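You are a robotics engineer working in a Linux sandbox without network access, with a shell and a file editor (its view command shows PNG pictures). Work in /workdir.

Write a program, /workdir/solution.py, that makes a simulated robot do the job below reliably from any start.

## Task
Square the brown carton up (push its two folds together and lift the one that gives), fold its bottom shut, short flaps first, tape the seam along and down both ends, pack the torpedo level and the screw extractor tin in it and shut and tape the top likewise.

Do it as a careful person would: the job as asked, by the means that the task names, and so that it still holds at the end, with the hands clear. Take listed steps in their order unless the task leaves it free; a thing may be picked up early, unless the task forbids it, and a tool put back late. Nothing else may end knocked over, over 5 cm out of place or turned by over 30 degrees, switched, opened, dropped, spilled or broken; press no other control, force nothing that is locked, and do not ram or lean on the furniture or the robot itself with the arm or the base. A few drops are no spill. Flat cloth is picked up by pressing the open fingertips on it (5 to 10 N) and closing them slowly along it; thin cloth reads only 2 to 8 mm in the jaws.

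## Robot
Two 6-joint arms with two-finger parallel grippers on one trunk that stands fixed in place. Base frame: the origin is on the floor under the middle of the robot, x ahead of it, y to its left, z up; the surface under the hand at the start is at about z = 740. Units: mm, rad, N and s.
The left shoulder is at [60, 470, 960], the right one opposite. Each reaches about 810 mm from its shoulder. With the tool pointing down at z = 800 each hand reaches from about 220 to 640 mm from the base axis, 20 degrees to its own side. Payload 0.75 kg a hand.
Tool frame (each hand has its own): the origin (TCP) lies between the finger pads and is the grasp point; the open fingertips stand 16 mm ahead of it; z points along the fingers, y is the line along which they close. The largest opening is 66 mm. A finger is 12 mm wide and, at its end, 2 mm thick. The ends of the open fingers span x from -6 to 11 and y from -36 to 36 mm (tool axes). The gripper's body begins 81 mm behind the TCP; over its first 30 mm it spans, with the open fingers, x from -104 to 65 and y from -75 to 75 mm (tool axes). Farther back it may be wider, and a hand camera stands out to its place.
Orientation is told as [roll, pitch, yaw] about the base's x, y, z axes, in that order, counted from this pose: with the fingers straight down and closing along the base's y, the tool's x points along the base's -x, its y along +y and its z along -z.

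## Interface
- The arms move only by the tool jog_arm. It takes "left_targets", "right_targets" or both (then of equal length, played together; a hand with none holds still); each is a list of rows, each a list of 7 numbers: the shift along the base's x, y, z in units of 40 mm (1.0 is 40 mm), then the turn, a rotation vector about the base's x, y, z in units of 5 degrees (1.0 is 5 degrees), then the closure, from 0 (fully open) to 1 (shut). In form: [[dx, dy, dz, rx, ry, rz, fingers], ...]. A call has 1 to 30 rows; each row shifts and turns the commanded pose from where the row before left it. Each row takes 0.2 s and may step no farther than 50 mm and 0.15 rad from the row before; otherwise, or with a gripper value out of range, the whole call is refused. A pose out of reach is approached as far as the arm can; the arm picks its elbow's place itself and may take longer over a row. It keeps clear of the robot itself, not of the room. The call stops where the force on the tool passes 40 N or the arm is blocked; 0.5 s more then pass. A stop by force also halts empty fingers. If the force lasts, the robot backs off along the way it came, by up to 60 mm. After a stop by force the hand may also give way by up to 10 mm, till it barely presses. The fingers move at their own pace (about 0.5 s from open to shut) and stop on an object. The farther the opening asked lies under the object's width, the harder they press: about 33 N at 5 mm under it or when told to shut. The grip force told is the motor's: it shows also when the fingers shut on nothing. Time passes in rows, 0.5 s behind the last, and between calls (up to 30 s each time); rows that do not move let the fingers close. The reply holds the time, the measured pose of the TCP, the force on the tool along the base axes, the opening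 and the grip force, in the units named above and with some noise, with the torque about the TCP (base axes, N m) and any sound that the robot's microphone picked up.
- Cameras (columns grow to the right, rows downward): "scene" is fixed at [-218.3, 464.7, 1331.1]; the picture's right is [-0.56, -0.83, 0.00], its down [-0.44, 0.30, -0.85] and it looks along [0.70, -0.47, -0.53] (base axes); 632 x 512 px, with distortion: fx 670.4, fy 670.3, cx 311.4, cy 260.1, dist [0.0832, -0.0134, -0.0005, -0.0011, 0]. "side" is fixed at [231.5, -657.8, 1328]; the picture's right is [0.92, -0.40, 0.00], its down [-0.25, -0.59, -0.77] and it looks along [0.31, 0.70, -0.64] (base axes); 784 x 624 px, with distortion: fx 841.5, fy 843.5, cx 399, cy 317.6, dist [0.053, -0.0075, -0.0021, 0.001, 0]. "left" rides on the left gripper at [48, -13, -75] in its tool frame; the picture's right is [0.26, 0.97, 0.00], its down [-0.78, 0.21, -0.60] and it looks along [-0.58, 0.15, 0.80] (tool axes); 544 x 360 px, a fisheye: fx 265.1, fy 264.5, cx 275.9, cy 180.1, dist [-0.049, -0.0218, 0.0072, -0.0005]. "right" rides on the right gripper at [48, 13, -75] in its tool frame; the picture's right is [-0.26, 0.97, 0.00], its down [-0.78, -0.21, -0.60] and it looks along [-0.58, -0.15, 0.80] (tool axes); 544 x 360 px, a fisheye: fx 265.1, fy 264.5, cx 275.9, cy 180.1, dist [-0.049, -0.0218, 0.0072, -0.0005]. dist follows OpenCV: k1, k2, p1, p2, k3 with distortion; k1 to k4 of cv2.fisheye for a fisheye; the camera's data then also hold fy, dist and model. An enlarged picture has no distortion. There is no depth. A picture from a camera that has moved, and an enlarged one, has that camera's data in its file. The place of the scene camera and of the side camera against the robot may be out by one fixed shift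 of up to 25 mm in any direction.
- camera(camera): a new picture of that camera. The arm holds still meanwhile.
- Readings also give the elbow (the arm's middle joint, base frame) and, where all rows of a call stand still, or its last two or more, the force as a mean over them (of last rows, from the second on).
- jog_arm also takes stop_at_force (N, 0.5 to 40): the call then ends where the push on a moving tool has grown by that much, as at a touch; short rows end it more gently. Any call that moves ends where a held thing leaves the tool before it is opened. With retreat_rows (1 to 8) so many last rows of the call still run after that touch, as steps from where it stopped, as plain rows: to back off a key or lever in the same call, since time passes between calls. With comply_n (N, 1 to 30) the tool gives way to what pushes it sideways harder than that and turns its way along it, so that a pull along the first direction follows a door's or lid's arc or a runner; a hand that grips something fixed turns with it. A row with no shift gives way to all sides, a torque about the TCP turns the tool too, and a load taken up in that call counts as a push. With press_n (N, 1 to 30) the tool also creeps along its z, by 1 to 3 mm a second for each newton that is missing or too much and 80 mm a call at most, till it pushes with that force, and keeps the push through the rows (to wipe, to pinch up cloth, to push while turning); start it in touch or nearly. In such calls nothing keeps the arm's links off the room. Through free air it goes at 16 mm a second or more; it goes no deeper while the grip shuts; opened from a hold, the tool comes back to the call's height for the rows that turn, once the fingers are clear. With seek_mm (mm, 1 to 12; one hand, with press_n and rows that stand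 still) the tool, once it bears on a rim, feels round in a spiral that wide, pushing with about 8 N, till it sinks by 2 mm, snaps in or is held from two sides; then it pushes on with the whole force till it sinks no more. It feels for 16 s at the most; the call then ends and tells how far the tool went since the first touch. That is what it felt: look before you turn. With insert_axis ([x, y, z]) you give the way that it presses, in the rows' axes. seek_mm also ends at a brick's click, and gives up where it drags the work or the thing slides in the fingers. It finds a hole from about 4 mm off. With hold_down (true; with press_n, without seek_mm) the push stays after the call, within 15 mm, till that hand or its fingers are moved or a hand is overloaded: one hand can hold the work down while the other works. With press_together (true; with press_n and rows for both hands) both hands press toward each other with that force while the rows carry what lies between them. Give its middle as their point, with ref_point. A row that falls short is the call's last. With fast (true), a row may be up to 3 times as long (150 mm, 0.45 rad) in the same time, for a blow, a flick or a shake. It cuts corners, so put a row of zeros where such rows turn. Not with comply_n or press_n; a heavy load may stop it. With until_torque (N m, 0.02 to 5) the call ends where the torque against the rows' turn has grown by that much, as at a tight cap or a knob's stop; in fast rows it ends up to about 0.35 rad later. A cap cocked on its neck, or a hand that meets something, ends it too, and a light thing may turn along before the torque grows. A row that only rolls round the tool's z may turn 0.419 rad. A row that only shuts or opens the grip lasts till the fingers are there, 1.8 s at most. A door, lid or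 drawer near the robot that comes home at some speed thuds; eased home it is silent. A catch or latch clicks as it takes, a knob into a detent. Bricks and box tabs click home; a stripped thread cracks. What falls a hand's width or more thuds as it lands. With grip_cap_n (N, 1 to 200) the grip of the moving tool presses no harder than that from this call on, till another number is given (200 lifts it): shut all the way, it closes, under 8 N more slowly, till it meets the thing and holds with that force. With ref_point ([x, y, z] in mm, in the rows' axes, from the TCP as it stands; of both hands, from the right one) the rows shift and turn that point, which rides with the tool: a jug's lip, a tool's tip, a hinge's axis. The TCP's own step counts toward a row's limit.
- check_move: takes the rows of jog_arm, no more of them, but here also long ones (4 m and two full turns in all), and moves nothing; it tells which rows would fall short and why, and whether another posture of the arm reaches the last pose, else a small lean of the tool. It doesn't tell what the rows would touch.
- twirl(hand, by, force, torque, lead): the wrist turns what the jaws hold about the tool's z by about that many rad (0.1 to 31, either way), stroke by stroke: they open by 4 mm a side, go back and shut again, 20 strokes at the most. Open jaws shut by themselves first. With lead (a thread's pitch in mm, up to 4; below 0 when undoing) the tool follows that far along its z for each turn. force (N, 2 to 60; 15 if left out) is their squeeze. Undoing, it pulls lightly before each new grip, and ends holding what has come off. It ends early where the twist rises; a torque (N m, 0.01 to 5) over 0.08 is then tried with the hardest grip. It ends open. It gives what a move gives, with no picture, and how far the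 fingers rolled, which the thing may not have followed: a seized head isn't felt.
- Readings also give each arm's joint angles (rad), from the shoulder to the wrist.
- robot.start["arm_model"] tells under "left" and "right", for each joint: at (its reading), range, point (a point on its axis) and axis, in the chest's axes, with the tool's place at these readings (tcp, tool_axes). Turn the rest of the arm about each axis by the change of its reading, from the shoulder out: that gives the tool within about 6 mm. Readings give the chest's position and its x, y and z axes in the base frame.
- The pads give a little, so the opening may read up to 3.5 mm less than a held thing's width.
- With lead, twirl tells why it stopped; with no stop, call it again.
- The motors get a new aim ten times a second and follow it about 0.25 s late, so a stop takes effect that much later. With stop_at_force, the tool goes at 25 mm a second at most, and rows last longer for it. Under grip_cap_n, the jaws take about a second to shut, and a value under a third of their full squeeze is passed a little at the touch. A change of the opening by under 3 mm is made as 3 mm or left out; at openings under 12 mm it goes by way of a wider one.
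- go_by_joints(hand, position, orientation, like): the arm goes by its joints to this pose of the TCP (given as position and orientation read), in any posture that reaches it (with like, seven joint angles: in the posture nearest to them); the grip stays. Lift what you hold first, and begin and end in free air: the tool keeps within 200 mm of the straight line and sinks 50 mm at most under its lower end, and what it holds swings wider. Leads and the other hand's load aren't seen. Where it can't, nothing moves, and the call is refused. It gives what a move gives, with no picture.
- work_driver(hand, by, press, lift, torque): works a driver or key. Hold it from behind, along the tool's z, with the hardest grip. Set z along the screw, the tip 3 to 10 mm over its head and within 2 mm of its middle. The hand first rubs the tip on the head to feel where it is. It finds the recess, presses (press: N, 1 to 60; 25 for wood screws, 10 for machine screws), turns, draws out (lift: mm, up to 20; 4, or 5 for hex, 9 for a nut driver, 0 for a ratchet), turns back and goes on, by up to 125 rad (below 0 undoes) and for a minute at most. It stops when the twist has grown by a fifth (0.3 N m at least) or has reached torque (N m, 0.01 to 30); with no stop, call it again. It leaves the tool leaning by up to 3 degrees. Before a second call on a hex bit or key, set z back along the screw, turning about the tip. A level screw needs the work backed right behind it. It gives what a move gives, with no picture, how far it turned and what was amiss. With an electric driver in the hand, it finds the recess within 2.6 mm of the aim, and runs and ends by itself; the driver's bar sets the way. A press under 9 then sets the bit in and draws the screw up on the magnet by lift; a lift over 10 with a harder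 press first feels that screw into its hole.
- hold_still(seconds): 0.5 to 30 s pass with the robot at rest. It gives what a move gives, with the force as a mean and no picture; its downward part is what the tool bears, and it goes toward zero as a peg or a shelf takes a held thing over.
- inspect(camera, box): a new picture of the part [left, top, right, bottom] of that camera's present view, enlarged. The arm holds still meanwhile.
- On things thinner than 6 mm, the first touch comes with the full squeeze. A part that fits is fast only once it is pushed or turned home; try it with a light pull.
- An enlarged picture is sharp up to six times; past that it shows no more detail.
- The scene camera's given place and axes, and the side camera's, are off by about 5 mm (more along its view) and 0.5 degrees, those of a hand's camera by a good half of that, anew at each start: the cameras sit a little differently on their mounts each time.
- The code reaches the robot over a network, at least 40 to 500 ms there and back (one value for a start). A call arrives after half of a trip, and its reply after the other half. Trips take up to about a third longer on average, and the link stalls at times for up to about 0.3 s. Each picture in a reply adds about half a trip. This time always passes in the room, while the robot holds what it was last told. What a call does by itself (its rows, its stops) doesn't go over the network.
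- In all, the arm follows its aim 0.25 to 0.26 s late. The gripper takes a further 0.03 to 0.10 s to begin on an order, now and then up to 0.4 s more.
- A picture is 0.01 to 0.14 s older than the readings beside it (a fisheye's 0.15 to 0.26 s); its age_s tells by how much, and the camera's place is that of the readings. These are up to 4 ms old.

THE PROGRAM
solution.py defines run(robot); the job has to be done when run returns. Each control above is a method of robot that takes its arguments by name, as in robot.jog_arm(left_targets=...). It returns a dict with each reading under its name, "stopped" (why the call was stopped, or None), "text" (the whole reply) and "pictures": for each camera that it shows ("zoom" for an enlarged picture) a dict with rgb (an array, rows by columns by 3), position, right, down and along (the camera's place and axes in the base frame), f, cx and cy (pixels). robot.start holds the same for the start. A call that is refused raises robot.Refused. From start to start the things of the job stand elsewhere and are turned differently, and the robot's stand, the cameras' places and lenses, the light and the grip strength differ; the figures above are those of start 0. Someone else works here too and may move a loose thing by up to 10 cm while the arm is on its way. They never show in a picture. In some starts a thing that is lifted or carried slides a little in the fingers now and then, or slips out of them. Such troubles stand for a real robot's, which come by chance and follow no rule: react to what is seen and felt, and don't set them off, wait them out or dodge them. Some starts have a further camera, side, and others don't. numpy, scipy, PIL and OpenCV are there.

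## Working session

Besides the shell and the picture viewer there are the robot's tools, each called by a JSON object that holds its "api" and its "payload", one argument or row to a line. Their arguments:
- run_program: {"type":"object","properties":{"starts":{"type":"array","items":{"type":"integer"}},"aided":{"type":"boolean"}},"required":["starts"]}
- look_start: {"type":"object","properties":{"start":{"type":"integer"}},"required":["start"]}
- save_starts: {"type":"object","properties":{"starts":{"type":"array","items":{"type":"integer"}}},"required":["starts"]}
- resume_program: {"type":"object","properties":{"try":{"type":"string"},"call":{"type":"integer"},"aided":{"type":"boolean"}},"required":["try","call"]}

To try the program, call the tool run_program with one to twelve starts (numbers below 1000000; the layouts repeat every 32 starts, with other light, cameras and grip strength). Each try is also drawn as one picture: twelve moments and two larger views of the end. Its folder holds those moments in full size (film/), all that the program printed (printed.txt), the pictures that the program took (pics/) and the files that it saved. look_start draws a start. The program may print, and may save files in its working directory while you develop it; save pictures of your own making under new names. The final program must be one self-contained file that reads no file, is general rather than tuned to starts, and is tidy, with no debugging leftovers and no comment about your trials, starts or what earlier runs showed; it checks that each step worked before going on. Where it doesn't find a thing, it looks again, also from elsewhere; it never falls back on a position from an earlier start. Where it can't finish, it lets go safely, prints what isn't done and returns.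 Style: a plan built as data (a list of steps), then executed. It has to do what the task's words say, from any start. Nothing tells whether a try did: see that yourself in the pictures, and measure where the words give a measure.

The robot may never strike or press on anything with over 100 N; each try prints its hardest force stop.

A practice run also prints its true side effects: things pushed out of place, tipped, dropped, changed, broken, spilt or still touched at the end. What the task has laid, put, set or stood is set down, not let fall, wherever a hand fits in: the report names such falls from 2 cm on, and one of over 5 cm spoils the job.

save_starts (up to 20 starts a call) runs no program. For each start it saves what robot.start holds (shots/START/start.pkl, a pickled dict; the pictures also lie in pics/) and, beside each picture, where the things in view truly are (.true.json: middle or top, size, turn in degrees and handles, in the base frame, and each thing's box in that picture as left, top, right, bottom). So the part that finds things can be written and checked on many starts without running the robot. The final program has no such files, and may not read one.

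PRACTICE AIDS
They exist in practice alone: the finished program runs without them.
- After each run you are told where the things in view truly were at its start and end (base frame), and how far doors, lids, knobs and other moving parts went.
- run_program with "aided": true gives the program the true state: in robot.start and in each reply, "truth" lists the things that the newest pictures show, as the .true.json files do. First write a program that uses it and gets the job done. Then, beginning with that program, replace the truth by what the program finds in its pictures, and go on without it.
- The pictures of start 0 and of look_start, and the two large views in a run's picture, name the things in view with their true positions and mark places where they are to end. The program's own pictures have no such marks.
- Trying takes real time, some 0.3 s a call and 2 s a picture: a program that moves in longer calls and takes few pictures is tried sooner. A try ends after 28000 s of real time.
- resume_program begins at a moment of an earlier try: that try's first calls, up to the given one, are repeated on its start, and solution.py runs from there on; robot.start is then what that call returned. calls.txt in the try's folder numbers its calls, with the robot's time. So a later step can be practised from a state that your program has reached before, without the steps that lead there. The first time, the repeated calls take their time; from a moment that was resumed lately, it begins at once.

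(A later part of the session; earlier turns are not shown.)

{"api": "run_program", "payload": {
  "starts": [18,20,29,2,4,13,10,14],
  "aided": true
}}

```text
start 18: the program ran to its end; ended at 192 s after 118 calls; force stops 4, the hardest at 48 N; side effects: none; picture: runs/090_start18/film.png
truly, at the start (base frame, mm): torpedo level middle [480.0, 122.0, 759.0], turned 180.0 degrees; brown carton inside top [384.0, -219.0, 828.0], turned -88.0 degrees; screw extractor tin middle [451.0, -19.0, 755.0], turned 116.0 degrees; brown carton back wall middle [436.0, -387.0, 752.0], turned to 178.0 degrees (shut 90.0, open 0.0); brown carton back bottom flap middle [342.0, -391.0, 752.0], turned to 0.0 degrees (shut 90.0, open 0.0); brown carton front bottom flap middle [335.0, -221.0, 742.0], turned to 0.0 degrees (shut 90.0, open 0.0); brown carton left bottom flap middle [338.0, -186.0, 749.0], turned to 0.0 degrees (shut 90.0, open 0.0); brown carton left wall middle [427.0, -182.0, 749.0], turned to 2.0 degrees (shut 90.0, open 0.0); brown carton right bottom flap middle [348.0, -426.0, 745.0], turned to -0.0 degrees (shut 90.0, open 0.0); brown carton right wall middle [437.0, -422.0, 745.0], turned to 2.0 degrees (shut 90.0, open 0.0); brown carton back top flap middle [530.0, -383.0, 752.0], turned to 0.0 degrees (shut 90.0, open 0.0); brown carton front top flap middle [523.0, -213.0, 742.0], turned to 0.0 degrees (shut 90.0, open 0.0); brown carton left top flap middle [517.0, -178.0, 749.0], turned to 0.0 degrees (shut 90.0, open 0.0); brown carton right top flap middle [527.0, -418.0, 745.0], turned to -0.0 degrees (shut 90.0, open 0.0); red tape gun middle [513.0, -613.0, 769.0], turned 5.0 degrees
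truly, at the end (base frame, mm): torpedo level middle [562.0, 294.0, 759.0], turned 177.0 degrees; brown carton inside top [379.0, -217.0, 828.0], turned -85.0 degrees; screw extractor tin middle [598.0, 324.0, 766.0], turned -178.0 degrees; brown carton back bottom flap middle [344.0, -390.0, 752.0], turned to 0.0 degrees (shut 90.0, open 0.0); brown carton back wall middle [438.0, -382.0, 752.0], turned to 178.0 degrees (shut 90.0, open 0.0); brown carton right bottom flap middle [351.0, -425.0, 745.0], turned to -0.0 degrees (shut 90.0, open 0.0); brown carton right wall middle [441.0, -417.0, 745.0], turned to 2.0 degrees (shut 90.0, open 0.0); brown carton front bottom flap middle [330.0, -221.0, 742.0], turned to 0.0 degrees (shut 90.0, open 0.0); brown carton left bottom flap middle [331.0, -186.0, 749.0], turned to 0.0 degrees (shut 90.0, open 0.0); brown carton left wall middle [420.0, -178.0, 749.0], turned to 2.0 degrees (shut 90.0, open 0.0); brown carton back top flap middle [531.0, -374.0, 752.0], turned to 0.0 degrees (shut 90.0, open 0.0); brown carton front top flap middle [517.0, -205.0, 742.0], turned to 0.0 degrees (shut 90.0, open 0.0); brown carton left top flap middle [510.0, -170.0, 749.0], turned to 0.0 degrees (shut 90.0, open 0.0); red tape gun middle [523.0, -562.0, 769.0], turned 12.0 degrees
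truly, parts that move: brown carton back wall turns from 90 (shut) to 0 (open) degrees: 178 at the start, 178 to 178 on the way, 178 at the end; brown carton back bottom flap turns from 90 (shut) to 0 (open) degrees: 0 at the start, 0 to 0 on the way, 0 at the end; brown carton front bottom flap turns from 90 (shut) to 0 (open) degrees: 0 at the start, 0 to 0 on the way, 0 at the end; brown carton left bottom flap turns from 90 (shut) to 0 (open) degrees: 0 at the start, 0 to 0 on the way, 0 at the end; brown carton left wall turns from 90 (shut) to 0 (open) degrees: 2 at the start, 2 to 2 on the way, 2 at the end; brown carton right bottom flap turns from 90 (shut) to 0 (open) degrees: -0 at the start, -0 to -0 on the way, -0 at the end; brown carton right wall turns from 90 (shut) to 0 (open) degrees: 2 at the start, 2 to 2 on the way, 2 at the end; brown carton back top flap turns from 90 (shut) to 0 (open) degrees: 0 at the start, 0 to 0 on the way, 0 at the end

start 20: the program ran to its end; ended at 908 s after 502 calls; force stops 0; side effects: none; picture: runs/090_start20/film.png
truly, at the start (base frame, mm): torpedo level middle [472.0, 152.0, 759.0], turned -78.0 degrees; brown carton inside top [387.0, -81.0, 828.0], turned -100.0 degrees; screw extractor tin middle [599.0, 135.0, 755.0], turned 101.0 degrees; brown carton front bottom flap middle [338.0, -72.0, 742.0], turned to 0.0 degrees (shut 90.0, open 0.0); brown carton left bottom flap middle [349.0, -39.0, 749.0], turned to 0.0 degrees (shut 90.0, open 0.0); brown carton back bottom flap middle [308.0, -240.0, 752.0], turned to 0.0 degrees (shut 90.0, open 0.0); brown carton left wall middle [437.0, -55.0, 749.0], turned to 2.0 degrees (shut 90.0, open 0.0); brown carton back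 wall middle [400.0, -256.0, 752.0], turned to 178.0 degrees (shut 90.0, open 0.0); brown carton right bottom flap middle [306.0, -275.0, 745.0], turned to -0.0 degrees (shut 90.0, open 0.0); brown carton right wall middle [394.0, -291.0, 745.0], turned to 2.0 degrees (shut 90.0, open 0.0); brown carton left top flap middle [526.0, -71.0, 749.0], turned to 0.0 degrees (shut 90.0, open 0.0); brown carton front top flap middle [523.0, -106.0, 742.0], turned to 0.0 degrees (shut 90.0, open 0.0); brown carton back top flap middle [493.0, -273.0, 752.0], turned to 0.0 degrees (shut 90.0, open 0.0); brown carton right top flap middle [483.0, -307.0, 745.0], turned to -0.0 degrees (shut 90.0, open 0.0)
truly, at the end (base frame, mm): brown carton middle [456.0, -28.0, 792.0], turned -26.0 degrees; brown carton back top flap middle [395.0, -144.0, 843.0], turned to 90.0 degrees (shut 90.0, open 0.0); brown carton back wall middle [376.0, -183.0, 792.0], turned to 88.8 degrees (shut 90.0, open 0.0); brown carton right top flap middle [487.0, -139.0, 839.0], turned to 90.0 degrees (shut 90.0, open 0.0); brown carton left top flap middle [345.0, -72.0, 839.0], turned to 90.0 degrees (shut 90.0, open 0.0); brown carton front top flap middle [437.0, -67.0, 843.0], turned to 90.3 degrees (shut 90.0, open 0.0); brown carton right wall middle [525.0, -159.0, 792.0], turned to 91.2 degrees (shut 90.0, open 0.0); red tape gun middle [467.0, -515.0, 769.0], turned 4.0 degrees; brown carton left wall middle [307.0, -52.0, 792.0], turned to 91.2 degrees (shut 90.0, open 0.0)
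truly, parts that move: brown carton front bottom flap turns from 90 (shut) to 0 (open) degrees: 0 at the start, 0 to 90.3 on the way, 90 at the end; brown carton left bottom flap turns from 90 (shut) to 0 (open) degrees: 0 at the start, 0 to 134.7 on the way, 89.8 at the end; brown carton back bottom flap turns from 90 (shut) to 0 (open) degrees: 0 at the start, 0 to 90.3 on the way, 90 at the end; brown carton left wall turns from 90 (shut) to 0 (open) degrees: 2 at the start, 2 to 135 on the way, 91.2 at the end; brown carton back wall turns from 90 (shut) to 0 (open) degrees: 178 at the start, 45 to 178 on the way, 88.8 at the end; brown carton right bottom flap turns from 90 (shut) to 0 (open) degrees: -0 at the start, -0 to 159.5 on the way, 89.8 at the end; brown carton right wall turns from 90 (shut) to 0 (open) degrees: 2 at the start, 2 to 135 on the way, 91.2 at the end; brown carton left top flap turns from 90 (shut) to 0 (open) degrees: 0 at the start, 0 to 128.4 on the way, 90 at the end

start 29: the program ran to its end; ended at 756 s after 463 calls; force stops 0; side effects: none; picture: runs/090_start29/film.png
truly, at the start (base frame, mm): brown carton middle [355.0, -54.0, 742.0], turned -103.0 degrees; torpedo level middle [356.0, 171.0, 759.0], turned -51.0 degrees; brown carton inside top [311.0, -43.0, 828.0], turned -103.0 degrees; screw extractor tin middle [455.0, 290.0, 755.0], turned 175.0 degrees; brown carton left wall middle [363.0, -20.0, 749.0], turned to 2.0 degrees (shut 90.0, open 0.0); brown carton left bottom flap middle [276.0, 1.0, 749.0], turned to 0.0 degrees (shut 90.0, open 0.0); brown carton front bottom flap middle [264.0, -32.0, 742.0], turned to 0.0 degrees (shut 90.0, open 0.0); brown carton left top flap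 middle [450.0, -40.0, 749.0], turned to 0.0 degrees (shut 90.0, open 0.0); brown carton front top flap middle [446.0, -76.0, 742.0], turned to 0.0 degrees (shut 90.0, open 0.0); brown carton back wall middle [315.0, -219.0, 752.0], turned to 178.0 degrees (shut 90.0, open 0.0); brown carton back bottom flap middle [224.0, -197.0, 752.0], turned to 0.0 degrees (shut 90.0, open 0.0); brown carton back top flap middle [407.0, -241.0, 752.0], turned to 0.0 degrees (shut 90.0, open 0.0); brown carton right wall middle [307.0, -253.0, 745.0], turned to 2.0 degrees (shut 90.0, open 0.0); brown carton right bottom flap middle [220.0, -232.0, 745.0], turned to -0.0 degrees (shut 90.0, open 0.0); brown carton right top flap middle [395.0, -274.0, 745.0], turned to -0.0 degrees (shut 90.0, open 0.0)
truly, at the end (base frame, mm): brown carton middle [449.0, -39.0, 792.0], turned -25.0 degrees; brown carton back top flap middle [394.0, -157.0, 843.0], turned to 90.1 degrees (shut 90.0, open 0.0); brown carton back wall middle [376.0, -196.0, 792.0], turned to 90.5 degrees (shut 90.0, open 0.0); brown carton right top flap middle [483.0, -151.0, 839.0], turned to 90.2 degrees (shut 90.0, open 0.0); brown carton left top flap middle [341.0, -84.0, 839.0], turned to 90.0 degrees (shut 90.0, open 0.0); brown carton front top flap middle [430.0, -78.0, 843.0], turned to 90.3 degrees (shut 90.0, open 0.0); brown carton right wall middle [523.0, -170.0, 792.0], turned to 89.5 degrees (shut 90.0, open 0.0); red tape gun middle [513.0, -467.0, 769.0], turned -1.0 degrees; brown carton left wall middle [302.0, -65.0, 792.0], turned to 89.5 degrees (shut 90.0, open 0.0)
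truly, parts that move: brown carton left wall turns from 90 (shut) to 0 (open) degrees: 2 at the start, 2 to 135 on the way, 89.5 at the end; brown carton left bottom flap turns from 90 (shut) to 0 (open) degrees: 0 at the start, 0 to 131.9 on the way, 89.8 at the end; brown carton front bottom flap turns from 90 (shut) to 0 (open) degrees: 0 at the start, 0 to 90.3 on the way, 90 at the end; brown carton left top flap turns from 90 (shut) to 0 (open) degrees: 0 at the start, 0 to 128.4 on the way, 90 at the end; brown carton front top flap turns from 90 (shut) to 0 (open) degrees: 0 at the start, -1.4 to 90.4 on the way, 90.3 at the end; brown carton back wall turns from 90 (shut) to 0 (open) degrees: 178 at the start, 45 to 178 on the way, 90.5 at the end; brown carton back bottom flap turns from 90 (shut) to 0 (open) degrees: 0 at the start, 0 to 90.4 on the way, 90 at the end; brown carton back top flap turns from 90 (shut) to 0 (open) degrees: 0 at the start, -1.9 to 90.4 on the way, 90.1 at the end

start 2: the program ran to its end; ended at 892 s after 481 calls; force stops 0; side effects: none; picture: runs/090_start2/film.png
truly, at the start (base frame, mm): torpedo level middle [447.0, 177.0, 759.0], turned 58.0 degrees; brown carton inside top [434.0, -94.0, 828.0], turned -93.0 degrees; screw extractor tin middle [581.0, 135.0, 755.0], turned -61.0 degrees; brown carton front bottom flap middle [385.0, -92.0, 742.0], turned to 0.0 degrees (shut 90.0, open 0.0); brown carton left bottom flap middle [390.0, -57.0, 749.0], turned to 0.0 degrees (shut 90.0, open 0.0); brown carton back bottom flap middle [377.0, -262.0, 752.0], turned to 0.0 degrees (shut 90.0, open 0.0); brown carton right bottom flap middle [379.0, -297.0, 745.0], turned to -0.0 degrees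 (shut 90.0, open 0.0); brown carton left wall middle [480.0, -61.0, 749.0], turned to 2.0 degrees (shut 90.0, open 0.0); brown carton back wall middle [470.0, -266.0, 752.0], turned to 178.0 degrees (shut 90.0, open 0.0); brown carton right wall middle [469.0, -301.0, 745.0], turned to 2.0 degrees (shut 90.0, open 0.0); brown carton left top flap middle [570.0, -66.0, 749.0], turned to 0.0 degrees (shut 90.0, open 0.0); brown carton front top flap middle [572.0, -101.0, 742.0], turned to 0.0 degrees (shut 90.0, open 0.0); brown carton back top flap middle [564.0, -271.0, 752.0], turned to 0.0 degrees (shut 90.0, open 0.0); brown carton right top flap middle [558.0, -306.0, 745.0], turned to -0.0 degrees (shut 90.0, open 0.0)
truly, at the end (base frame, mm): brown carton middle [454.0, -30.0, 792.0], turned -24.0 degrees; brown carton back top flap middle [399.0, -149.0, 843.0], turned to 90.0 degrees (shut 90.0, open 0.0); brown carton back wall middle [381.0, -188.0, 792.0], turned to 89.7 degrees (shut 90.0, open 0.0); brown carton right top flap middle [489.0, -141.0, 839.0], turned to 90.2 degrees (shut 90.0, open 0.0); brown carton left top flap middle [346.0, -77.0, 839.0], turned to 90.0 degrees (shut 90.0, open 0.0); brown carton front top flap middle [436.0, -70.0, 843.0], turned to 90.3 degrees (shut 90.0, open 0.0); brown carton right wall middle [528.0, -159.0, 792.0], turned to 90.3 degrees (shut 90.0, open 0.0); brown carton back bottom flap middle [399.0, -149.0, 742.0], turned to 90.0 degrees (shut 90.0, open 0.0); red tape gun middle [534.0, -481.0, 769.0], turned -12.0 degrees; brown carton left wall middle [306.0, -59.0, 792.0], turned to 90.3 degrees (shut 90.0, open 0.0)
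truly, parts that move: brown carton front bottom flap turns from 90 (shut) to 0 (open) degrees: 0 at the start, -0.8 to 90.3 on the way, 90 at the end; brown carton left bottom flap turns from 90 (shut) to 0 (open) degrees: 0 at the start, 0 to 126 on the way, 89.8 at the end; brown carton back bottom flap turns from 90 (shut) to 0 (open) degrees: 0 at the start, -1.5 to 90.3 on the way, 90 at the end; brown carton right bottom flap turns from 90 (shut) to 0 (open) degrees: -0 at the start, -0 to 161.9 on the way, 89.8 at the end; brown carton left wall turns from 90 (shut) to 0 (open) degrees: 2 at the start, 2 to 135 on the way, 90.3 at the end; brown carton back wall turns from 90 (shut) to 0 (open) degrees: 178 at the start, 45 to 178 on the way, 89.7 at the end; brown carton right wall turns from 90 (shut) to 0 (open) degrees: 2 at the start, 2 to 135 on the way, 90.3 at the end; brown carton left top flap turns from 90 (shut) to 0 (open) degrees: 0 at the start, 0 to 123.2 on the way, 90 at the end

start 4: the program ran to its end; ended at 810 s after 478 calls; force stops 0; side effects: none; picture: runs/090_start4/film.png
truly, at the start (base frame, mm): brown carton middle [389.0, -195.0, 742.0], turned -93.0 degrees; torpedo level middle [278.0, 67.0, 759.0], turned -41.0 degrees; brown carton inside top [344.0, -193.0, 828.0], turned -93.0 degrees; screw extractor tin middle [540.0, 95.0, 755.0], turned 148.0 degrees; brown carton back wall middle [380.0, -365.0, 752.0], turned to 178.0 degrees (shut 90.0, open 0.0); brown carton left wall middle [391.0, -160.0, 749.0], turned to 2.0 degrees (shut 90.0, open 0.0); brown carton back top flap middle [474.0, -369.0, 752.0], turned to 0.0 degrees (shut 90.0, open 0.0); brown carton front top flap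 middle [483.0, -200.0, 742.0], turned to 0.0 degrees (shut 90.0, open 0.0); brown carton left top flap middle [481.0, -164.0, 749.0], turned to 0.0 degrees (shut 90.0, open 0.0); brown carton back bottom flap middle [287.0, -360.0, 752.0], turned to 0.0 degrees (shut 90.0, open 0.0); brown carton front bottom flap middle [295.0, -190.0, 742.0], turned to 0.0 degrees (shut 90.0, open 0.0); brown carton left bottom flap middle [301.0, -155.0, 749.0], turned to 0.0 degrees (shut 90.0, open 0.0); red tape gun middle [481.0, -548.0, 769.0], turned -13.0 degrees; leaflet middle [799.0, -223.0, 873.0], turned -92.0 degrees
truly, at the end (base frame, mm): brown carton middle [448.0, -31.0, 792.0], turned -26.0 degrees; brown carton back top flap middle [388.0, -147.0, 843.0], turned to 90.0 degrees (shut 90.0, open 0.0); brown carton back wall middle [369.0, -186.0, 792.0], turned to 88.7 degrees (shut 90.0, open 0.0); brown carton right top flap middle [480.0, -141.0, 839.0], turned to 90.0 degrees (shut 90.0, open 0.0); brown carton left top flap middle [338.0, -75.0, 839.0], turned to 90.0 degrees (shut 90.0, open 0.0); brown carton front top flap middle [430.0, -70.0, 843.0], turned to 90.3 degrees (shut 90.0, open 0.0); brown carton right wall middle [519.0, -161.0, 792.0], turned to 91.3 degrees (shut 90.0, open 0.0); brown carton left wall middle [299.0, -55.0, 792.0], turned to 91.3 degrees (shut 90.0, open 0.0); red tape gun middle [484.0, -551.0, 769.0], turned -13.0 degrees
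truly, parts that move: brown carton back wall turns from 90 (shut) to 0 (open) degrees: 178 at the start, 45 to 178 on the way, 88.7 at the end; brown carton left wall turns from 90 (shut) to 0 (open) degrees: 2 at the start, 2 to 135 on the way, 91.3 at the end; brown carton back top flap turns from 90 (shut) to 0 (open) degrees: 0 at the start, -2.6 to 90.4 on the way, 90 at the end; brown carton front top flap turns from 90 (shut) to 0 (open) degrees: 0 at the start, -1.5 to 90.3 on the way, 90.3 at the end; brown carton left top flap turns from 90 (shut) to 0 (open) degrees: 0 at the start, 0 to 127 on the way, 90 at the end; brown carton back bottom flap turns from 90 (shut) to 0 (open) degrees: 0 at the start, 0 to 90.3 on the way, 90 at the end; brown carton front bottom flap turns from 90 (shut) to 0 (open) degrees: 0 at the start, 0 to 90.3 on the way, 90 at the end; brown carton left bottom flap turns from 90 (shut) to 0 (open) degrees: 0 at the start, 0 to 127.3 on the way, 89.8 at the end

start 13: the program ran to its end; ended at 1111 s after 534 calls; force stops 0; side effects: none; picture: runs/090_start13/film.png
truly, at the start (base frame, mm): brown carton middle [435.0, -73.0, 742.0], turned -100.0 degrees; torpedo level middle [413.0, 282.0, 759.0], turned 121.0 degrees; brown carton inside top [391.0, -65.0, 828.0], turned -100.0 degrees; screw extractor tin middle [592.0, 241.0, 755.0], turned -158.0 degrees; brown carton front bottom flap middle [342.0, -57.0, 742.0], turned to 0.0 degrees (shut 90.0, open 0.0); brown carton left bottom flap middle [352.0, -23.0, 749.0], turned to 0.0 degrees (shut 90.0, open 0.0); brown carton back bottom flap middle [314.0, -225.0, 752.0], turned to 0.0 degrees (shut 90.0, open 0.0); brown carton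 left wall middle [441.0, -38.0, 749.0], turned to 2.0 degrees (shut 90.0, open 0.0); brown carton back wall middle [406.0, -240.0, 752.0], turned to 178.0 degrees (shut 90.0, open 0.0); brown carton right bottom flap middle [312.0, -260.0, 745.0], turned to -0.0 degrees (shut 90.0, open 0.0); brown carton right wall middle [401.0, -275.0, 745.0], turned to 2.0 degrees (shut 90.0, open 0.0); brown carton left top flap middle [529.0, -53.0, 749.0], turned to 0.0 degrees (shut 90.0, open 0.0); brown carton front top flap middle [527.0, -88.0, 742.0], turned to 0.0 degrees (shut 90.0, open 0.0); brown carton back top flap middle [499.0, -256.0, 752.0], turned to 0.0 degrees (shut 90.0, open 0.0); brown carton right top flap middle [489.0, -290.0, 745.0], turned to -0.0 degrees (shut 90.0, open 0.0)
truly, at the end (base frame, mm): brown carton middle [445.0, -32.0, 792.0], turned -25.0 degrees; brown carton back top flap middle [391.0, -151.0, 843.0], turned to 90.0 degrees (shut 90.0, open 0.0); brown carton back wall middle [372.0, -190.0, 792.0], turned to 90.7 degrees (shut 90.0, open 0.0); brown carton right top flap middle [479.0, -145.0, 839.0], turned to 90.0 degrees (shut 90.0, open 0.0); brown carton left top flap middle [338.0, -77.0, 839.0], turned to 90.0 degrees (shut 90.0, open 0.0); brown carton front top flap middle [426.0, -71.0, 843.0], turned to 90.3 degrees (shut 90.0, open 0.0); brown carton right wall middle [519.0, -163.0, 792.0], turned to 89.3 degrees (shut 90.0, open 0.0); red tape gun middle [437.0, -514.0, 769.0], turned 8.0 degrees; brown carton left wall middle [298.0, -59.0, 792.0], turned to 89.3 degrees (shut 90.0, open 0.0)
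truly, parts that move: brown carton front bottom flap turns from 90 (shut) to 0 (open) degrees: 0 at the start, -0.1 to 90.4 on the way, 90 at the end; brown carton left bottom flap turns from 90 (shut) to 0 (open) degrees: 0 at the start, 0 to 134.5 on the way, 89.8 at the end; brown carton back bottom flap turns from 90 (shut) to 0 (open) degrees: 0 at the start, 0 to 90.4 on the way, 90 at the end; brown carton left wall turns from 90 (shut) to 0 (open) degrees: 2 at the start, 2 to 135 on the way, 89.3 at the end; brown carton back wall turns from 90 (shut) to 0 (open) degrees: 178 at the start, 45 to 178 on the way, 90.7 at the end; brown carton right bottom flap turns from 90 (shut) to 0 (open) degrees: -0 at the start, -0 to 160.5 on the way, 89.8 at the end; brown carton right wall turns from 90 (shut) to 0 (open) degrees: 2 at the start, 2 to 135 on the way, 89.3 at the end; brown carton left top flap turns from 90 (shut) to 0 (open) degrees: 0 at the start, 0 to 128.4 on the way, 90 at the end

start 10: the program ran to its end; ended at 855 s after 475 calls; force stops 0; side effects: none; picture: runs/090_start10/film.png
truly, at the start (base frame, mm): brown carton middle [370.0, -215.0, 742.0], turned -90.0 degrees; torpedo level middle [317.0, 5.0, 759.0], turned -19.0 degrees; brown carton inside top [325.0, -215.0, 828.0], turned -90.0 degrees; screw extractor tin middle [534.0, -29.0, 755.0], turned 50.0 degrees; brown carton back top flap middle [464.0, -385.0, 752.0], turned to 0.0 degrees (shut 90.0, open 0.0); brown carton back wall middle [370.0, -385.0, 752.0], turned to 178.0 degrees (shut 90.0, open 0.0); brown carton left wall middle [370.0, -180.0, 749.0], turned to 2.0 degrees (shut 90.0, open 0.0); brown carton right top flap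 middle [460.0, -420.0, 745.0], turned to -0.0 degrees (shut 90.0, open 0.0); brown carton right wall middle [370.0, -420.0, 745.0], turned to 2.0 degrees (shut 90.0, open 0.0); brown carton left bottom flap middle [280.0, -180.0, 749.0], turned to 0.0 degrees (shut 90.0, open 0.0); brown carton left top flap middle [460.0, -180.0, 749.0], turned to 0.0 degrees (shut 90.0, open 0.0); brown carton back bottom flap middle [276.0, -385.0, 752.0], turned to 0.0 degrees (shut 90.0, open 0.0); brown carton right bottom flap middle [280.0, -420.0, 745.0], turned to -0.0 degrees (shut 90.0, open 0.0); brown carton front bottom flap middle [276.0, -215.0, 742.0], turned to 0.0 degrees (shut 90.0, open 0.0); brown carton front top flap middle [464.0, -215.0, 742.0], turned to 0.0 degrees (shut 90.0, open 0.0); red tape gun middle [413.0, -663.0, 769.0], turned 5.0 degrees
truly, at the end (base frame, mm): brown carton middle [437.0, -37.0, 792.0], turned -25.0 degrees; brown carton back top flap middle [380.0, -154.0, 843.0], turned to 90.0 degrees (shut 90.0, open 0.0); brown carton back wall middle [362.0, -193.0, 792.0], turned to 89.1 degrees (shut 90.0, open 0.0); brown carton right top flap middle [471.0, -147.0, 839.0], turned to 90.0 degrees (shut 90.0, open 0.0); brown carton left top flap middle [328.0, -83.0, 839.0], turned to 90.0 degrees (shut 90.0, open 0.0); brown carton front top flap middle [419.0, -76.0, 843.0], turned to 90.3 degrees (shut 90.0, open 0.0); brown carton right wall middle [510.0, -166.0, 792.0], turned to 90.9 degrees (shut 90.0, open 0.0); brown carton left wall middle [289.0, -64.0, 792.0], turned to 90.9 degrees (shut 90.0, open 0.0); red tape gun middle [414.0, -662.0, 769.0], turned 4.0 degrees; leaflet middle [759.0, -280.0, 873.0], turned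 -90.0 degrees
truly, parts that move: brown carton back top flap turns from 90 (shut) to 0 (open) degrees: 0 at the start, -2.5 to 90.3 on the way, 90 at the end; brown carton back wall turns from 90 (shut) to 0 (open) degrees: 178 at the start, 45 to 178 on the way, 89.1 at the end; brown carton left wall turns from 90 (shut) to 0 (open) degrees: 2 at the start, 2 to 135 on the way, 90.9 at the end; brown carton right top flap turns from 90 (shut) to 0 (open) degrees: -0 at the start, -0 to 159.1 on the way, 90 at the end; brown carton right wall turns from 90 (shut) to 0 (open) degrees: 2 at the start, 2 to 135 on the way, 90.9 at the end; brown carton left bottom flap turns from 90 (shut) to 0 (open) degrees: 0 at the start, 0 to 128.6 on the way, 89.8 at the end; brown carton left top flap turns from 90 (shut) to 0 (open) degrees: 0 at the start, 0 to 128.4 on the way, 90 at the end; brown carton back bottom flap turns from 90 (shut) to 0 (open) degrees: 0 at the start, 0 to 90.3 on the way, 90 at the end

start 14: the program ran to its end; ended at 821 s after 473 calls; force stops 0; side effects: none; picture: runs/090_start14/film.png
truly, at the start (base frame, mm): brown carton middle [295.0, -70.0, 742.0], turned -85.0 degrees; torpedo level middle [466.0, 81.0, 759.0], turned -95.0 degrees; brown carton inside top [251.0, -74.0, 828.0], turned -85.0 degrees; screw extractor tin middle [569.0, 10.0, 755.0], turned 102.0 degrees; brown carton back wall middle [311.0, -239.0, 752.0], turned to 178.0 degrees (shut 90.0, open 0.0); brown carton back top flap middle [405.0, -230.0, 752.0], turned to 0.0 degrees (shut 90.0, open 0.0); brown carton right wall middle [315.0, -274.0, 745.0], turned to 2.0 degrees (shut 90.0, open 0.0); brown carton right top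 flap middle [404.0, -265.0, 745.0], turned to -0.0 degrees (shut 90.0, open 0.0); brown carton left top flap middle [381.0, -26.0, 749.0], turned to 0.0 degrees (shut 90.0, open 0.0); brown carton back bottom flap middle [218.0, -248.0, 752.0], turned to 0.0 degrees (shut 90.0, open 0.0); brown carton left wall middle [292.0, -35.0, 749.0], turned to 2.0 degrees (shut 90.0, open 0.0); brown carton right bottom flap middle [225.0, -282.0, 745.0], turned to -0.0 degrees (shut 90.0, open 0.0); brown carton front top flap middle [388.0, -61.0, 742.0], turned to 0.0 degrees (shut 90.0, open 0.0); brown carton left bottom flap middle [202.0, -43.0, 749.0], turned to 0.0 degrees (shut 90.0, open 0.0); brown carton front bottom flap middle [202.0, -78.0, 742.0], turned to 0.0 degrees (shut 90.0, open 0.0); leaflet middle [724.0, -292.0, 873.0], turned -79.0 degrees
truly, at the end (base frame, mm): brown carton middle [445.0, -34.0, 792.0], turned -27.0 degrees; brown carton back top flap middle [382.0, -149.0, 843.0], turned to 90.1 degrees (shut 90.0, open 0.0); brown carton back wall middle [363.0, -187.0, 792.0], turned to 88.5 degrees (shut 90.0, open 0.0); brown carton right top flap middle [475.0, -145.0, 839.0], turned to 90.0 degrees (shut 90.0, open 0.0); brown carton right wall middle [513.0, -166.0, 792.0], turned to 91.5 degrees (shut 90.0, open 0.0); brown carton left top flap middle [333.0, -76.0, 839.0], turned to 90.0 degrees (shut 90.0, open 0.0); brown carton front top flap middle [426.0, -73.0, 843.0], turned to 90.3 degrees (shut 90.0, open 0.0); brown carton back bottom flap middle [382.0, -149.0, 742.0], turned to 90.0 degrees (shut 90.0, open 0.0); brown carton left wall middle [295.0, -56.0, 792.0], turned to 91.5 degrees (shut 90.0, open 0.0); red tape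 gun middle [381.0, -633.0, 769.0], turned 15.0 degrees; leaflet middle [724.0, -292.0, 873.0], turned -79.0 degrees
truly, parts that move: brown carton back wall turns from 90 (shut) to 0 (open) degrees: 178 at the start, 45 to 178 on the way, 88.5 at the end; brown carton back top flap turns from 90 (shut) to 0 (open) degrees: 0 at the start, -2 to 90.3 on the way, 90.1 at the end; brown carton right wall turns from 90 (shut) to 0 (open) degrees: 2 at the start, 2 to 135 on the way, 91.5 at the end; brown carton right top flap turns from 90 (shut) to 0 (open) degrees: -0 at the start, -0 to 158.3 on the way, 90 at the end; brown carton left top flap turns from 90 (shut) to 0 (open) degrees: 0 at the start, 0 to 128.4 on the way, 90 at the end; brown carton back bottom flap turns from 90 (shut) to 0 (open) degrees: 0 at the start, -1.5 to 90.3 on the way, 90 at the end; brown carton left wall turns from 90 (shut) to 0 (open) degrees: 2 at the start, 2 to 135 on the way, 91.5 at the end; brown carton right bottom flap turns from 90 (shut) to 0 (open) degrees: -0 at the start, -0 to 160.1 on the way, 89.8 at the end
```

```bash
cd /workdir; ls runs | tail -12; cat runs/090_start18/log.txt | cut -c1-220 | head -150
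```

```text
088_start28
088_start29
088_start31
089_start13
090_start10
090_start13
090_start14
090_start18
090_start2
090_start20
090_start29
090_start4
STEP 0 find the things t=0/0
m survey:4 #1 | l(357 94 935) e(-3 4 -5) F(9 -12 -1) w66 | r(357 -173 977) e(-3 -3 -3) F(-1 -3 3) w66
m survey:4 #4 | l(421 128 914) e(1 -2 4) F(-13 12 -3) w66 | r(420 -148 910) e(0 2 0) F(1 0 5) w66
m survey:4 #8 | l(468 330 920) e(-2 0 0) F(11 0 -4) w66 | r(401 -268 899) e(1 2 -1)(-2 3 0) F(3 2 -7) w66
m survey:4 #11 | l(342 38 1000) e(2 -2 0) F(-12 11 -4) w66 | r(319 -250 923) e(-1 0 3) F(12 3 -4) w66
m survey:4 #14 | l(440 12 974) e(0 2 -6) F(2 -1 4) w66 | r(362 -438 979) e(2 2 -1) F(5 -1 1) w66
m survey:4 #17 | l(351 237 947) e(1 -3 7) F(11 -3 -6) w66 | r(361 -451 973) e(1 -1 3) F(-11 5 0) w66
m survey:4 #20 | l(420 260 997) e(0 0 -3) F(2 0 -7) w66 | r(458 -519 973) e(-2 1 -7) F(2 -1 -5) w66
  cal [ 424.72 -219.41    2.2 ] share 0.86 min 0.51
  find level (477 122) -0 w22 ['0.72/395', '0.19/108', '0.31/183'] err (0 -3) -0.2 tilt 0
  find r tin (448 -20) -64 w52 ['0.79/514'] err (2 -1) 0.0 tilt 0
  find e gun (652 -656) 4 w22 ['0.75/637', '0.33/202', '0.27/235', '0.22/127', '0.59/524', '0.30/192'] err (-1 -2) -0.3 tilt 0
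STEP 1 slide the tape gun to its stand t=38/64
m shift_gun:3/take:8 #23 | r(463 -642 925) e(-1 -3 6) F(-2 2 3) w66
  find e gun (650 -657) 5 w22 ['0.88/73', '1.00/24', '0.17/13', '0.38/9', '0.22/21', '0.96/24'] err (-2 -3) -0.2 tilt 0
m shift_gun:3/take:14 #25 | r(456 -635 815) e(-6 5 -2) F(1 -2 5) w66
m shift_gun:3/take:15 #26 | r(466 -640 818) e(4 0 1) F(-11 6 2) w66
m shift_gun:3/take:15 #27 | r(463 -641 815) e(1 -1 -2) F(7 -2 0) w66
  again e gun (0 0 0) 0.90/53 err (-2 -3) -0.1 tilt 0
m shift_gun:3/take:20 #29 | r(459 -639 768) e(-3 1 1) F(3 -2 5) w52
m shift_gun:3/take:23 #30 | r(459 -639 766) e(0 0 -2) F(2 -2 7) w22
m shift_gun:12/bring:2 #31 | r(466 -596 771) e(-4 -1 -8) F(14 -6 -10) w22
m shift_gun:12/bring:3/set_down:3 #32 | r(471 -594 770) e(1 1 6) F(0 -1 3) w22
m shift_gun:12/bring:3/set_down:6/release:4 #33 | r(473 -594 770) e(1 0 0) F(3 -1 3) w48
m shift_gun:12/bring:3/set_down:8 #34 | r(480 -596 897) e(7 -2 -3) F(1 0 -8) w48
m shift_gun:12/bring:3/set_down:9 #35 | r(469 -596 920) e(-1 -1 1) F(2 0 -7) w66
  find e gun (664 -586) 12 w22 ['0.87/65', '0.96/26', '0.15/12', '0.52/14', '0.25/25', '1.00/28'] err (-2 0) 0.4 tilt 0
STEP 2 put the tin aside t=63/88
m park:5/take:8 #37 | l(434 8 891) e(-4 7 0) F(-12 14 0) w66
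  find r tin (448 -19) -65 w52 ['0.90/44'] err (2 -1) -0.5 tilt 0
m park:5/take:14 #39 | l(444 -12 812) e(0 0 -1) F(-12 15 2) w66
  again r tin (1 0 0) 0.76/31 err (2 -1) -0.9 tilt 0
m park:5/take:20 #41 | l(447 -18 763) e(-1 0 -1) F(-13 15 4) w66
m park:5/take:23 #42 | l(448 -19 763) e(1 -1 0) F(-7 9 6) w52
m park:5/bring:2 #43 | l(371 16 792) e(-2 5 -12) F(10 -14 -9) w52
m park:5/bring:3/set_down:3 #44 | l(372 11 771) e(-1 0 10) F(-1 1 2) w52
m park:5/bring:3/set_down:5 #45 | l(375 8 764) e(2 -3 3) F(-8 12 4) w52
m park:5/bring:3/set_down:6/release:4 #46 | l(376 8 765) e(1 0 0) F(-6 8 4) w66
m park:5/bring:3/set_down:8 #47 | l(375 16 886) e(4 -2 -7) F(0 0 -7) w66
m park:5/bring:3/set_down:9 #48 | l(360 33 892) e(-3 0 1) F(10 -14 -1) w66
  find r tin (375 9) -65 w52 ['0.89/42'] err (3 -1) -0.5 tilt 0
m park:5/take:8 #50 | l(375 5 901) e(0 -4 7) F(-13 19 -3) w66
  find r tin (374 9) -65 w52 ['0.97/37'] err (3 -1) -0.4 tilt 0
m park:5/take:14 #52 | l(373 15 812) e(-1 6 -2) F(2 -3 3) w66
m park:5/take:15 #53 | l(375 4 814) e(1 -5 0) F(-10 15 1) w66
m park:5/take:15 #54 | l(374 12 807) e(0 3 -7) F(12 -16 -4) w66
  again r tin (0 0 0) 1.00/40 err (3 -1) -0.5 tilt 0
m park:5/take:20 #56 | l(372 11 771) e(-2 1 7) F(2 -3 4) w66
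m park:5/take:22 #57 | l(375 7 764) e(0 -2 0) F(-11 16 2) w66
m park:5/take:23 #58 | l(375 7 764) e(0 0 0) F(0 2 5) w52
m park:7/bring:2 #59 | l(539 333 810) e(-1 -2 1) F(-16 4 -1) w52
m park:7/bring:3/set_down:3 #60 | l(545 333 791) e(5 -2 30) F(-10 2 30) w52
m park:7/bring:3/set_down:6/release:4 #61 | l(547 336 791) e(2 4 0) F(-18 6 28) w65
m park:7/bring:3/set_down:8 #62 | l(539 337 886) e(-6 0 -35)(1 3 0) F(0 -1 -6) w66
m park:7/bring:3/set_down:9 #63 | l(540 334 895) e(0 -1 1) F(0 1 -7) w66
  find r tin (542 340) 1 w52 ['0.47/19'] err (1 2) -0.2 tilt 90
STEP 3 put the level aside t=107/140
m park:5/take:8 #65 | l(479 120 899) e(2 -2 5) F(-16 14 -2) w66
  find level None ['0.35/11', '0.21/7', '0.57/16'] found False in view True
m park:5/take:10 #67 | l(467 130 1021) e(-12 10 -19) F(1 0 -6) w66 WARN {'left beyond': 22}
m park:5/take:10 #68 | l(380 331 1051) e(0 1 11) F(14 -6 2) w66
  find level (555 306) -9 w22 ['0.86/51', '0.48/29', '0.40/23'] err (5 -3) 0.8 tilt 0
m park:5/take:8 #70 | l(549 311 894) e(-6 5 0) F(-16 4 0) w66
  find level (555 306) -10 w22 ['0.94/33', '0.64/21', '0.34/13'] err (6 -3) 0.6 tilt 0
m park:5/take:14 #72 | l(551 306 813) e(-4 -1 -1) F(2 0 5) w66
m park:5/take:15 #73 | l(558 308 814) e(3 1 0) F(-15 5 2) w66
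m park:5/take:15 #74 | l(554 305 812) e(-1 -1 -2) F(7 -2 1) w66
  again level (0 0 0) 0.87/27 err (5 -3) 0.4 tilt 0
m park:5/take:20 #76 | l(566 305 807) e(11 -1 43)(-1 -4 1) F(0 1 2) w52 TEXT stopped in row 5 (left hand): the force on the tool passed its limit at 40 N (the readings are from after the 
TROUBLE stopped in row 5 (left hand): the force on the tool passed its limit at 40 N (the readings are from after the stop); the
   true (419 -215) 5 wall 2 bottom ? 0 0 0 top ? 0 0 0 #77
Trouble in the step 'put the level aside': stopped in row 5 (left hand): the force on the tool passed its limit at 40 N (the readings are from after the stop); the commanded pose is now the measured one
m let_go:10 #78 | l(565 304 844) e(1 -1 -8) F(0 0 -8) w64 | r(471 -597 974) e(1 0 -2) F(2 0 -8) w66
m let_go:14 #79 | l(570 302 1029) e(5 -2 9) F(-21 6 -8) w64
m let_go:14 #80 | r(472 -598 1019) e(1 -1 -1) F(2 -1 -7) w66
m let_go:19 #81 | l(376 332 1043) e(-4 2 3) F(13 -3 5) w64
m let_go:19 #82 | r(380 -327 1045) e(0 3 5) F(13 5 2) w66
STEP 3 put the level aside t=137/171
m park:5/take:8 #83 | l(555 307 890) e(0 0 -4) F(-15 3 0) w64
  find level (555 306) -9 w22 ['0.94/34', '0.62/20', '0.34/13'] err (6 -4) 0.1 tilt 0
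m park:5/take:14 #85 | l(549 307 813) e(-5 2 -1) F(2 0 5) w64
m park:5/take:15 #86 | l(558 304 815) e(3 -2 1) F(-16 6 1) w64
m park:5/take:15 #87 | l(555 307 813) e(0 1 -1) F(8 -3 0) w64
  again level (0 0 0) 0.84/26 err (6 -3) -0.2 tilt 0
m park:5/take:20 #89 | l(565 305 807) e(11 -1 43)(0 -3 0) F(-1 1 1) w52 TEXT stopped in row 5 (left hand): the force on the tool passed its limit at 44 N (the readings are from after the 
TROUBLE stopped in row 5 (left hand): the force on the tool passed its limit at 44 N (the readings are from after the stop); the
   true (419 -215) 5 wall 2 bottom 0 0 0 0 top 0 0 0 0 #90
Trouble in the step 'put the level aside': stopped in row 5 (left hand): the force on the tool passed its limit at 44 N (the readings are from after the stop); the commanded pose is now the measured one
m let_go:10 #91 | l(563 305 842) e(0 0 -10) F(1 0 -7) w64 | r(380 -327 1093) e(1 0 3) F(-10 -5 -7) w66
m let_go:14 #92 | l(568 303 1028) e(5 -2 8) F(-21 7 -7) w64
m let_go:19 #93 | l(379 329 1045) e(-1 -1 5) F(13 -4 4) w64
m let_go:19 #94 | r(378 -332 1039) e(-2 -2 -1) F(6 3 4) w66
STEP 3 put the level aside t=155/193
m park:5/take:8 #95 | l(553 308 891) e(-2 2 -3) F(-16 5 0) w64
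  find level (555 304) -8 w22 ['0.97/35', '0.61/20', '0.34/13'] err (6 -4) 0.6 tilt 0
m park:5/take:14 #97 | l(550 305 812) e(-5 2 -2) F(3 0 5) w64
m park:5/take:15 #98 | l(557 302 814) e(3 -1 0) F(-15 6 2) w64
m park:5/take:15 #99 | l(553 304 812) e(-1 0 -2) F(14 -4 -4) w64
  again level (-1 0 0) 0.79/27 err (7 -3) 0.5 tilt 0
m park:5/take:20 #101 | l(565 302 807) e(11 -2 43)(-1 -4 0) F(-1 1 1) w52 TEXT stopped in row 5 (left hand): the force on the tool passed its limit at 45 N (the readings are from after the 
TROUBLE stopped in row 5 (left hand): the force on the tool passed its limit at 45 N (the readings are from after the stop); the
   true (419 -215) 5 wall 2 bottom 0 0 0 0 top 0 0 0 0 #102
Trouble in the step 'put the level aside': stopped in row 5 (left hand): the force on the tool passed its limit at 45 N (the readings are from after the stop); the commanded pose is now the measured one
m let_go:10 #103 | l(563 303 844) e(-1 0 -8) F(1 0 -6) w66 | r(380 -332 1083) e(2 0 0) F(-11 -4 -8) w66
m let_go:14 #104 | l(569 300 1029) e(6 -3 9) F(-21 7 -7) w66
m let_go:19 #105 | l(379 332 1044) e(-1 2 4) F(12 -4 4) w66
m let_go:19 #106 | r(379 -331 1038) e(-1 -1 -2) F(8 2 5) w66
STEP 3 put the level aside t=173/213
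m park:5/take:8 #107 | l(551 305 890) e(-3 1 -4) F(-15 4 0) w66
  find level (554 300) -6 w22 ['0.92/35', '0.51/19', '0.28/11'] err (6 -3) -0.5 tilt 0
m park:5/take:14 #109 | l(552 300 811) e(-3 0 -3) F(2 0 4) w66
m park:5/take:15 #110 | l(557 299 815) e(3 -1 1) F(-15 4 1) w66
m park:5/take:15 #111 | l(553 301 812) e(-2 1 -2) F(3 0 1) w66
  again level (2 0 0) 0.86/31 err (4 -3) -0.4 tilt 0
m park:5/take:20 #113 | l(565 298 807) e(10 -2 43)(0 -4 1) F(-2 -1 2) w52 TEXT stopped in row 5 (left hand): the force on the tool passed its limit at 48 N (the readings are from after the 
TROUBLE stopped in row 5 (left hand): the force on the tool passed its limit at 48 N (the readings are from after the stop); the
   true (419 -215) 5 wall 2 bottom 0 0 0 0 top 0 0 0 0 #114
Trouble in the step 'put the level aside': stopped in row 5 (left hand): the force on the tool passed its limit at 48 N (the readings are from after the stop); the commanded pose is now the measured one
m let_go:10 #115 | l(564 298 843) e(1 0 -9) F(1 0 -8) w64 | r(381 -329 1083) e(3 1 1) F(-10 -4 -7) w66
m let_go:14 #116 | l(569 296 1028) e(5 -1 8) F(-20 7 -10) w64
m let_go:19 #117 | l(378 328 1042) e(-2 -2 2) F(12 -4 4) w64
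m let_go:19 #118 | r(379 -331 1033) e(-1 -1 -7) F(11 5 3) w66
Not done: put the level aside; slide the flat carton into reach; square the carton up; stand the carton bottom up; fold the bottom's short flaps; turn the carton to tape its bottom; fold the bottom's long flaps; take the
END t=192/235 troubles 4
```

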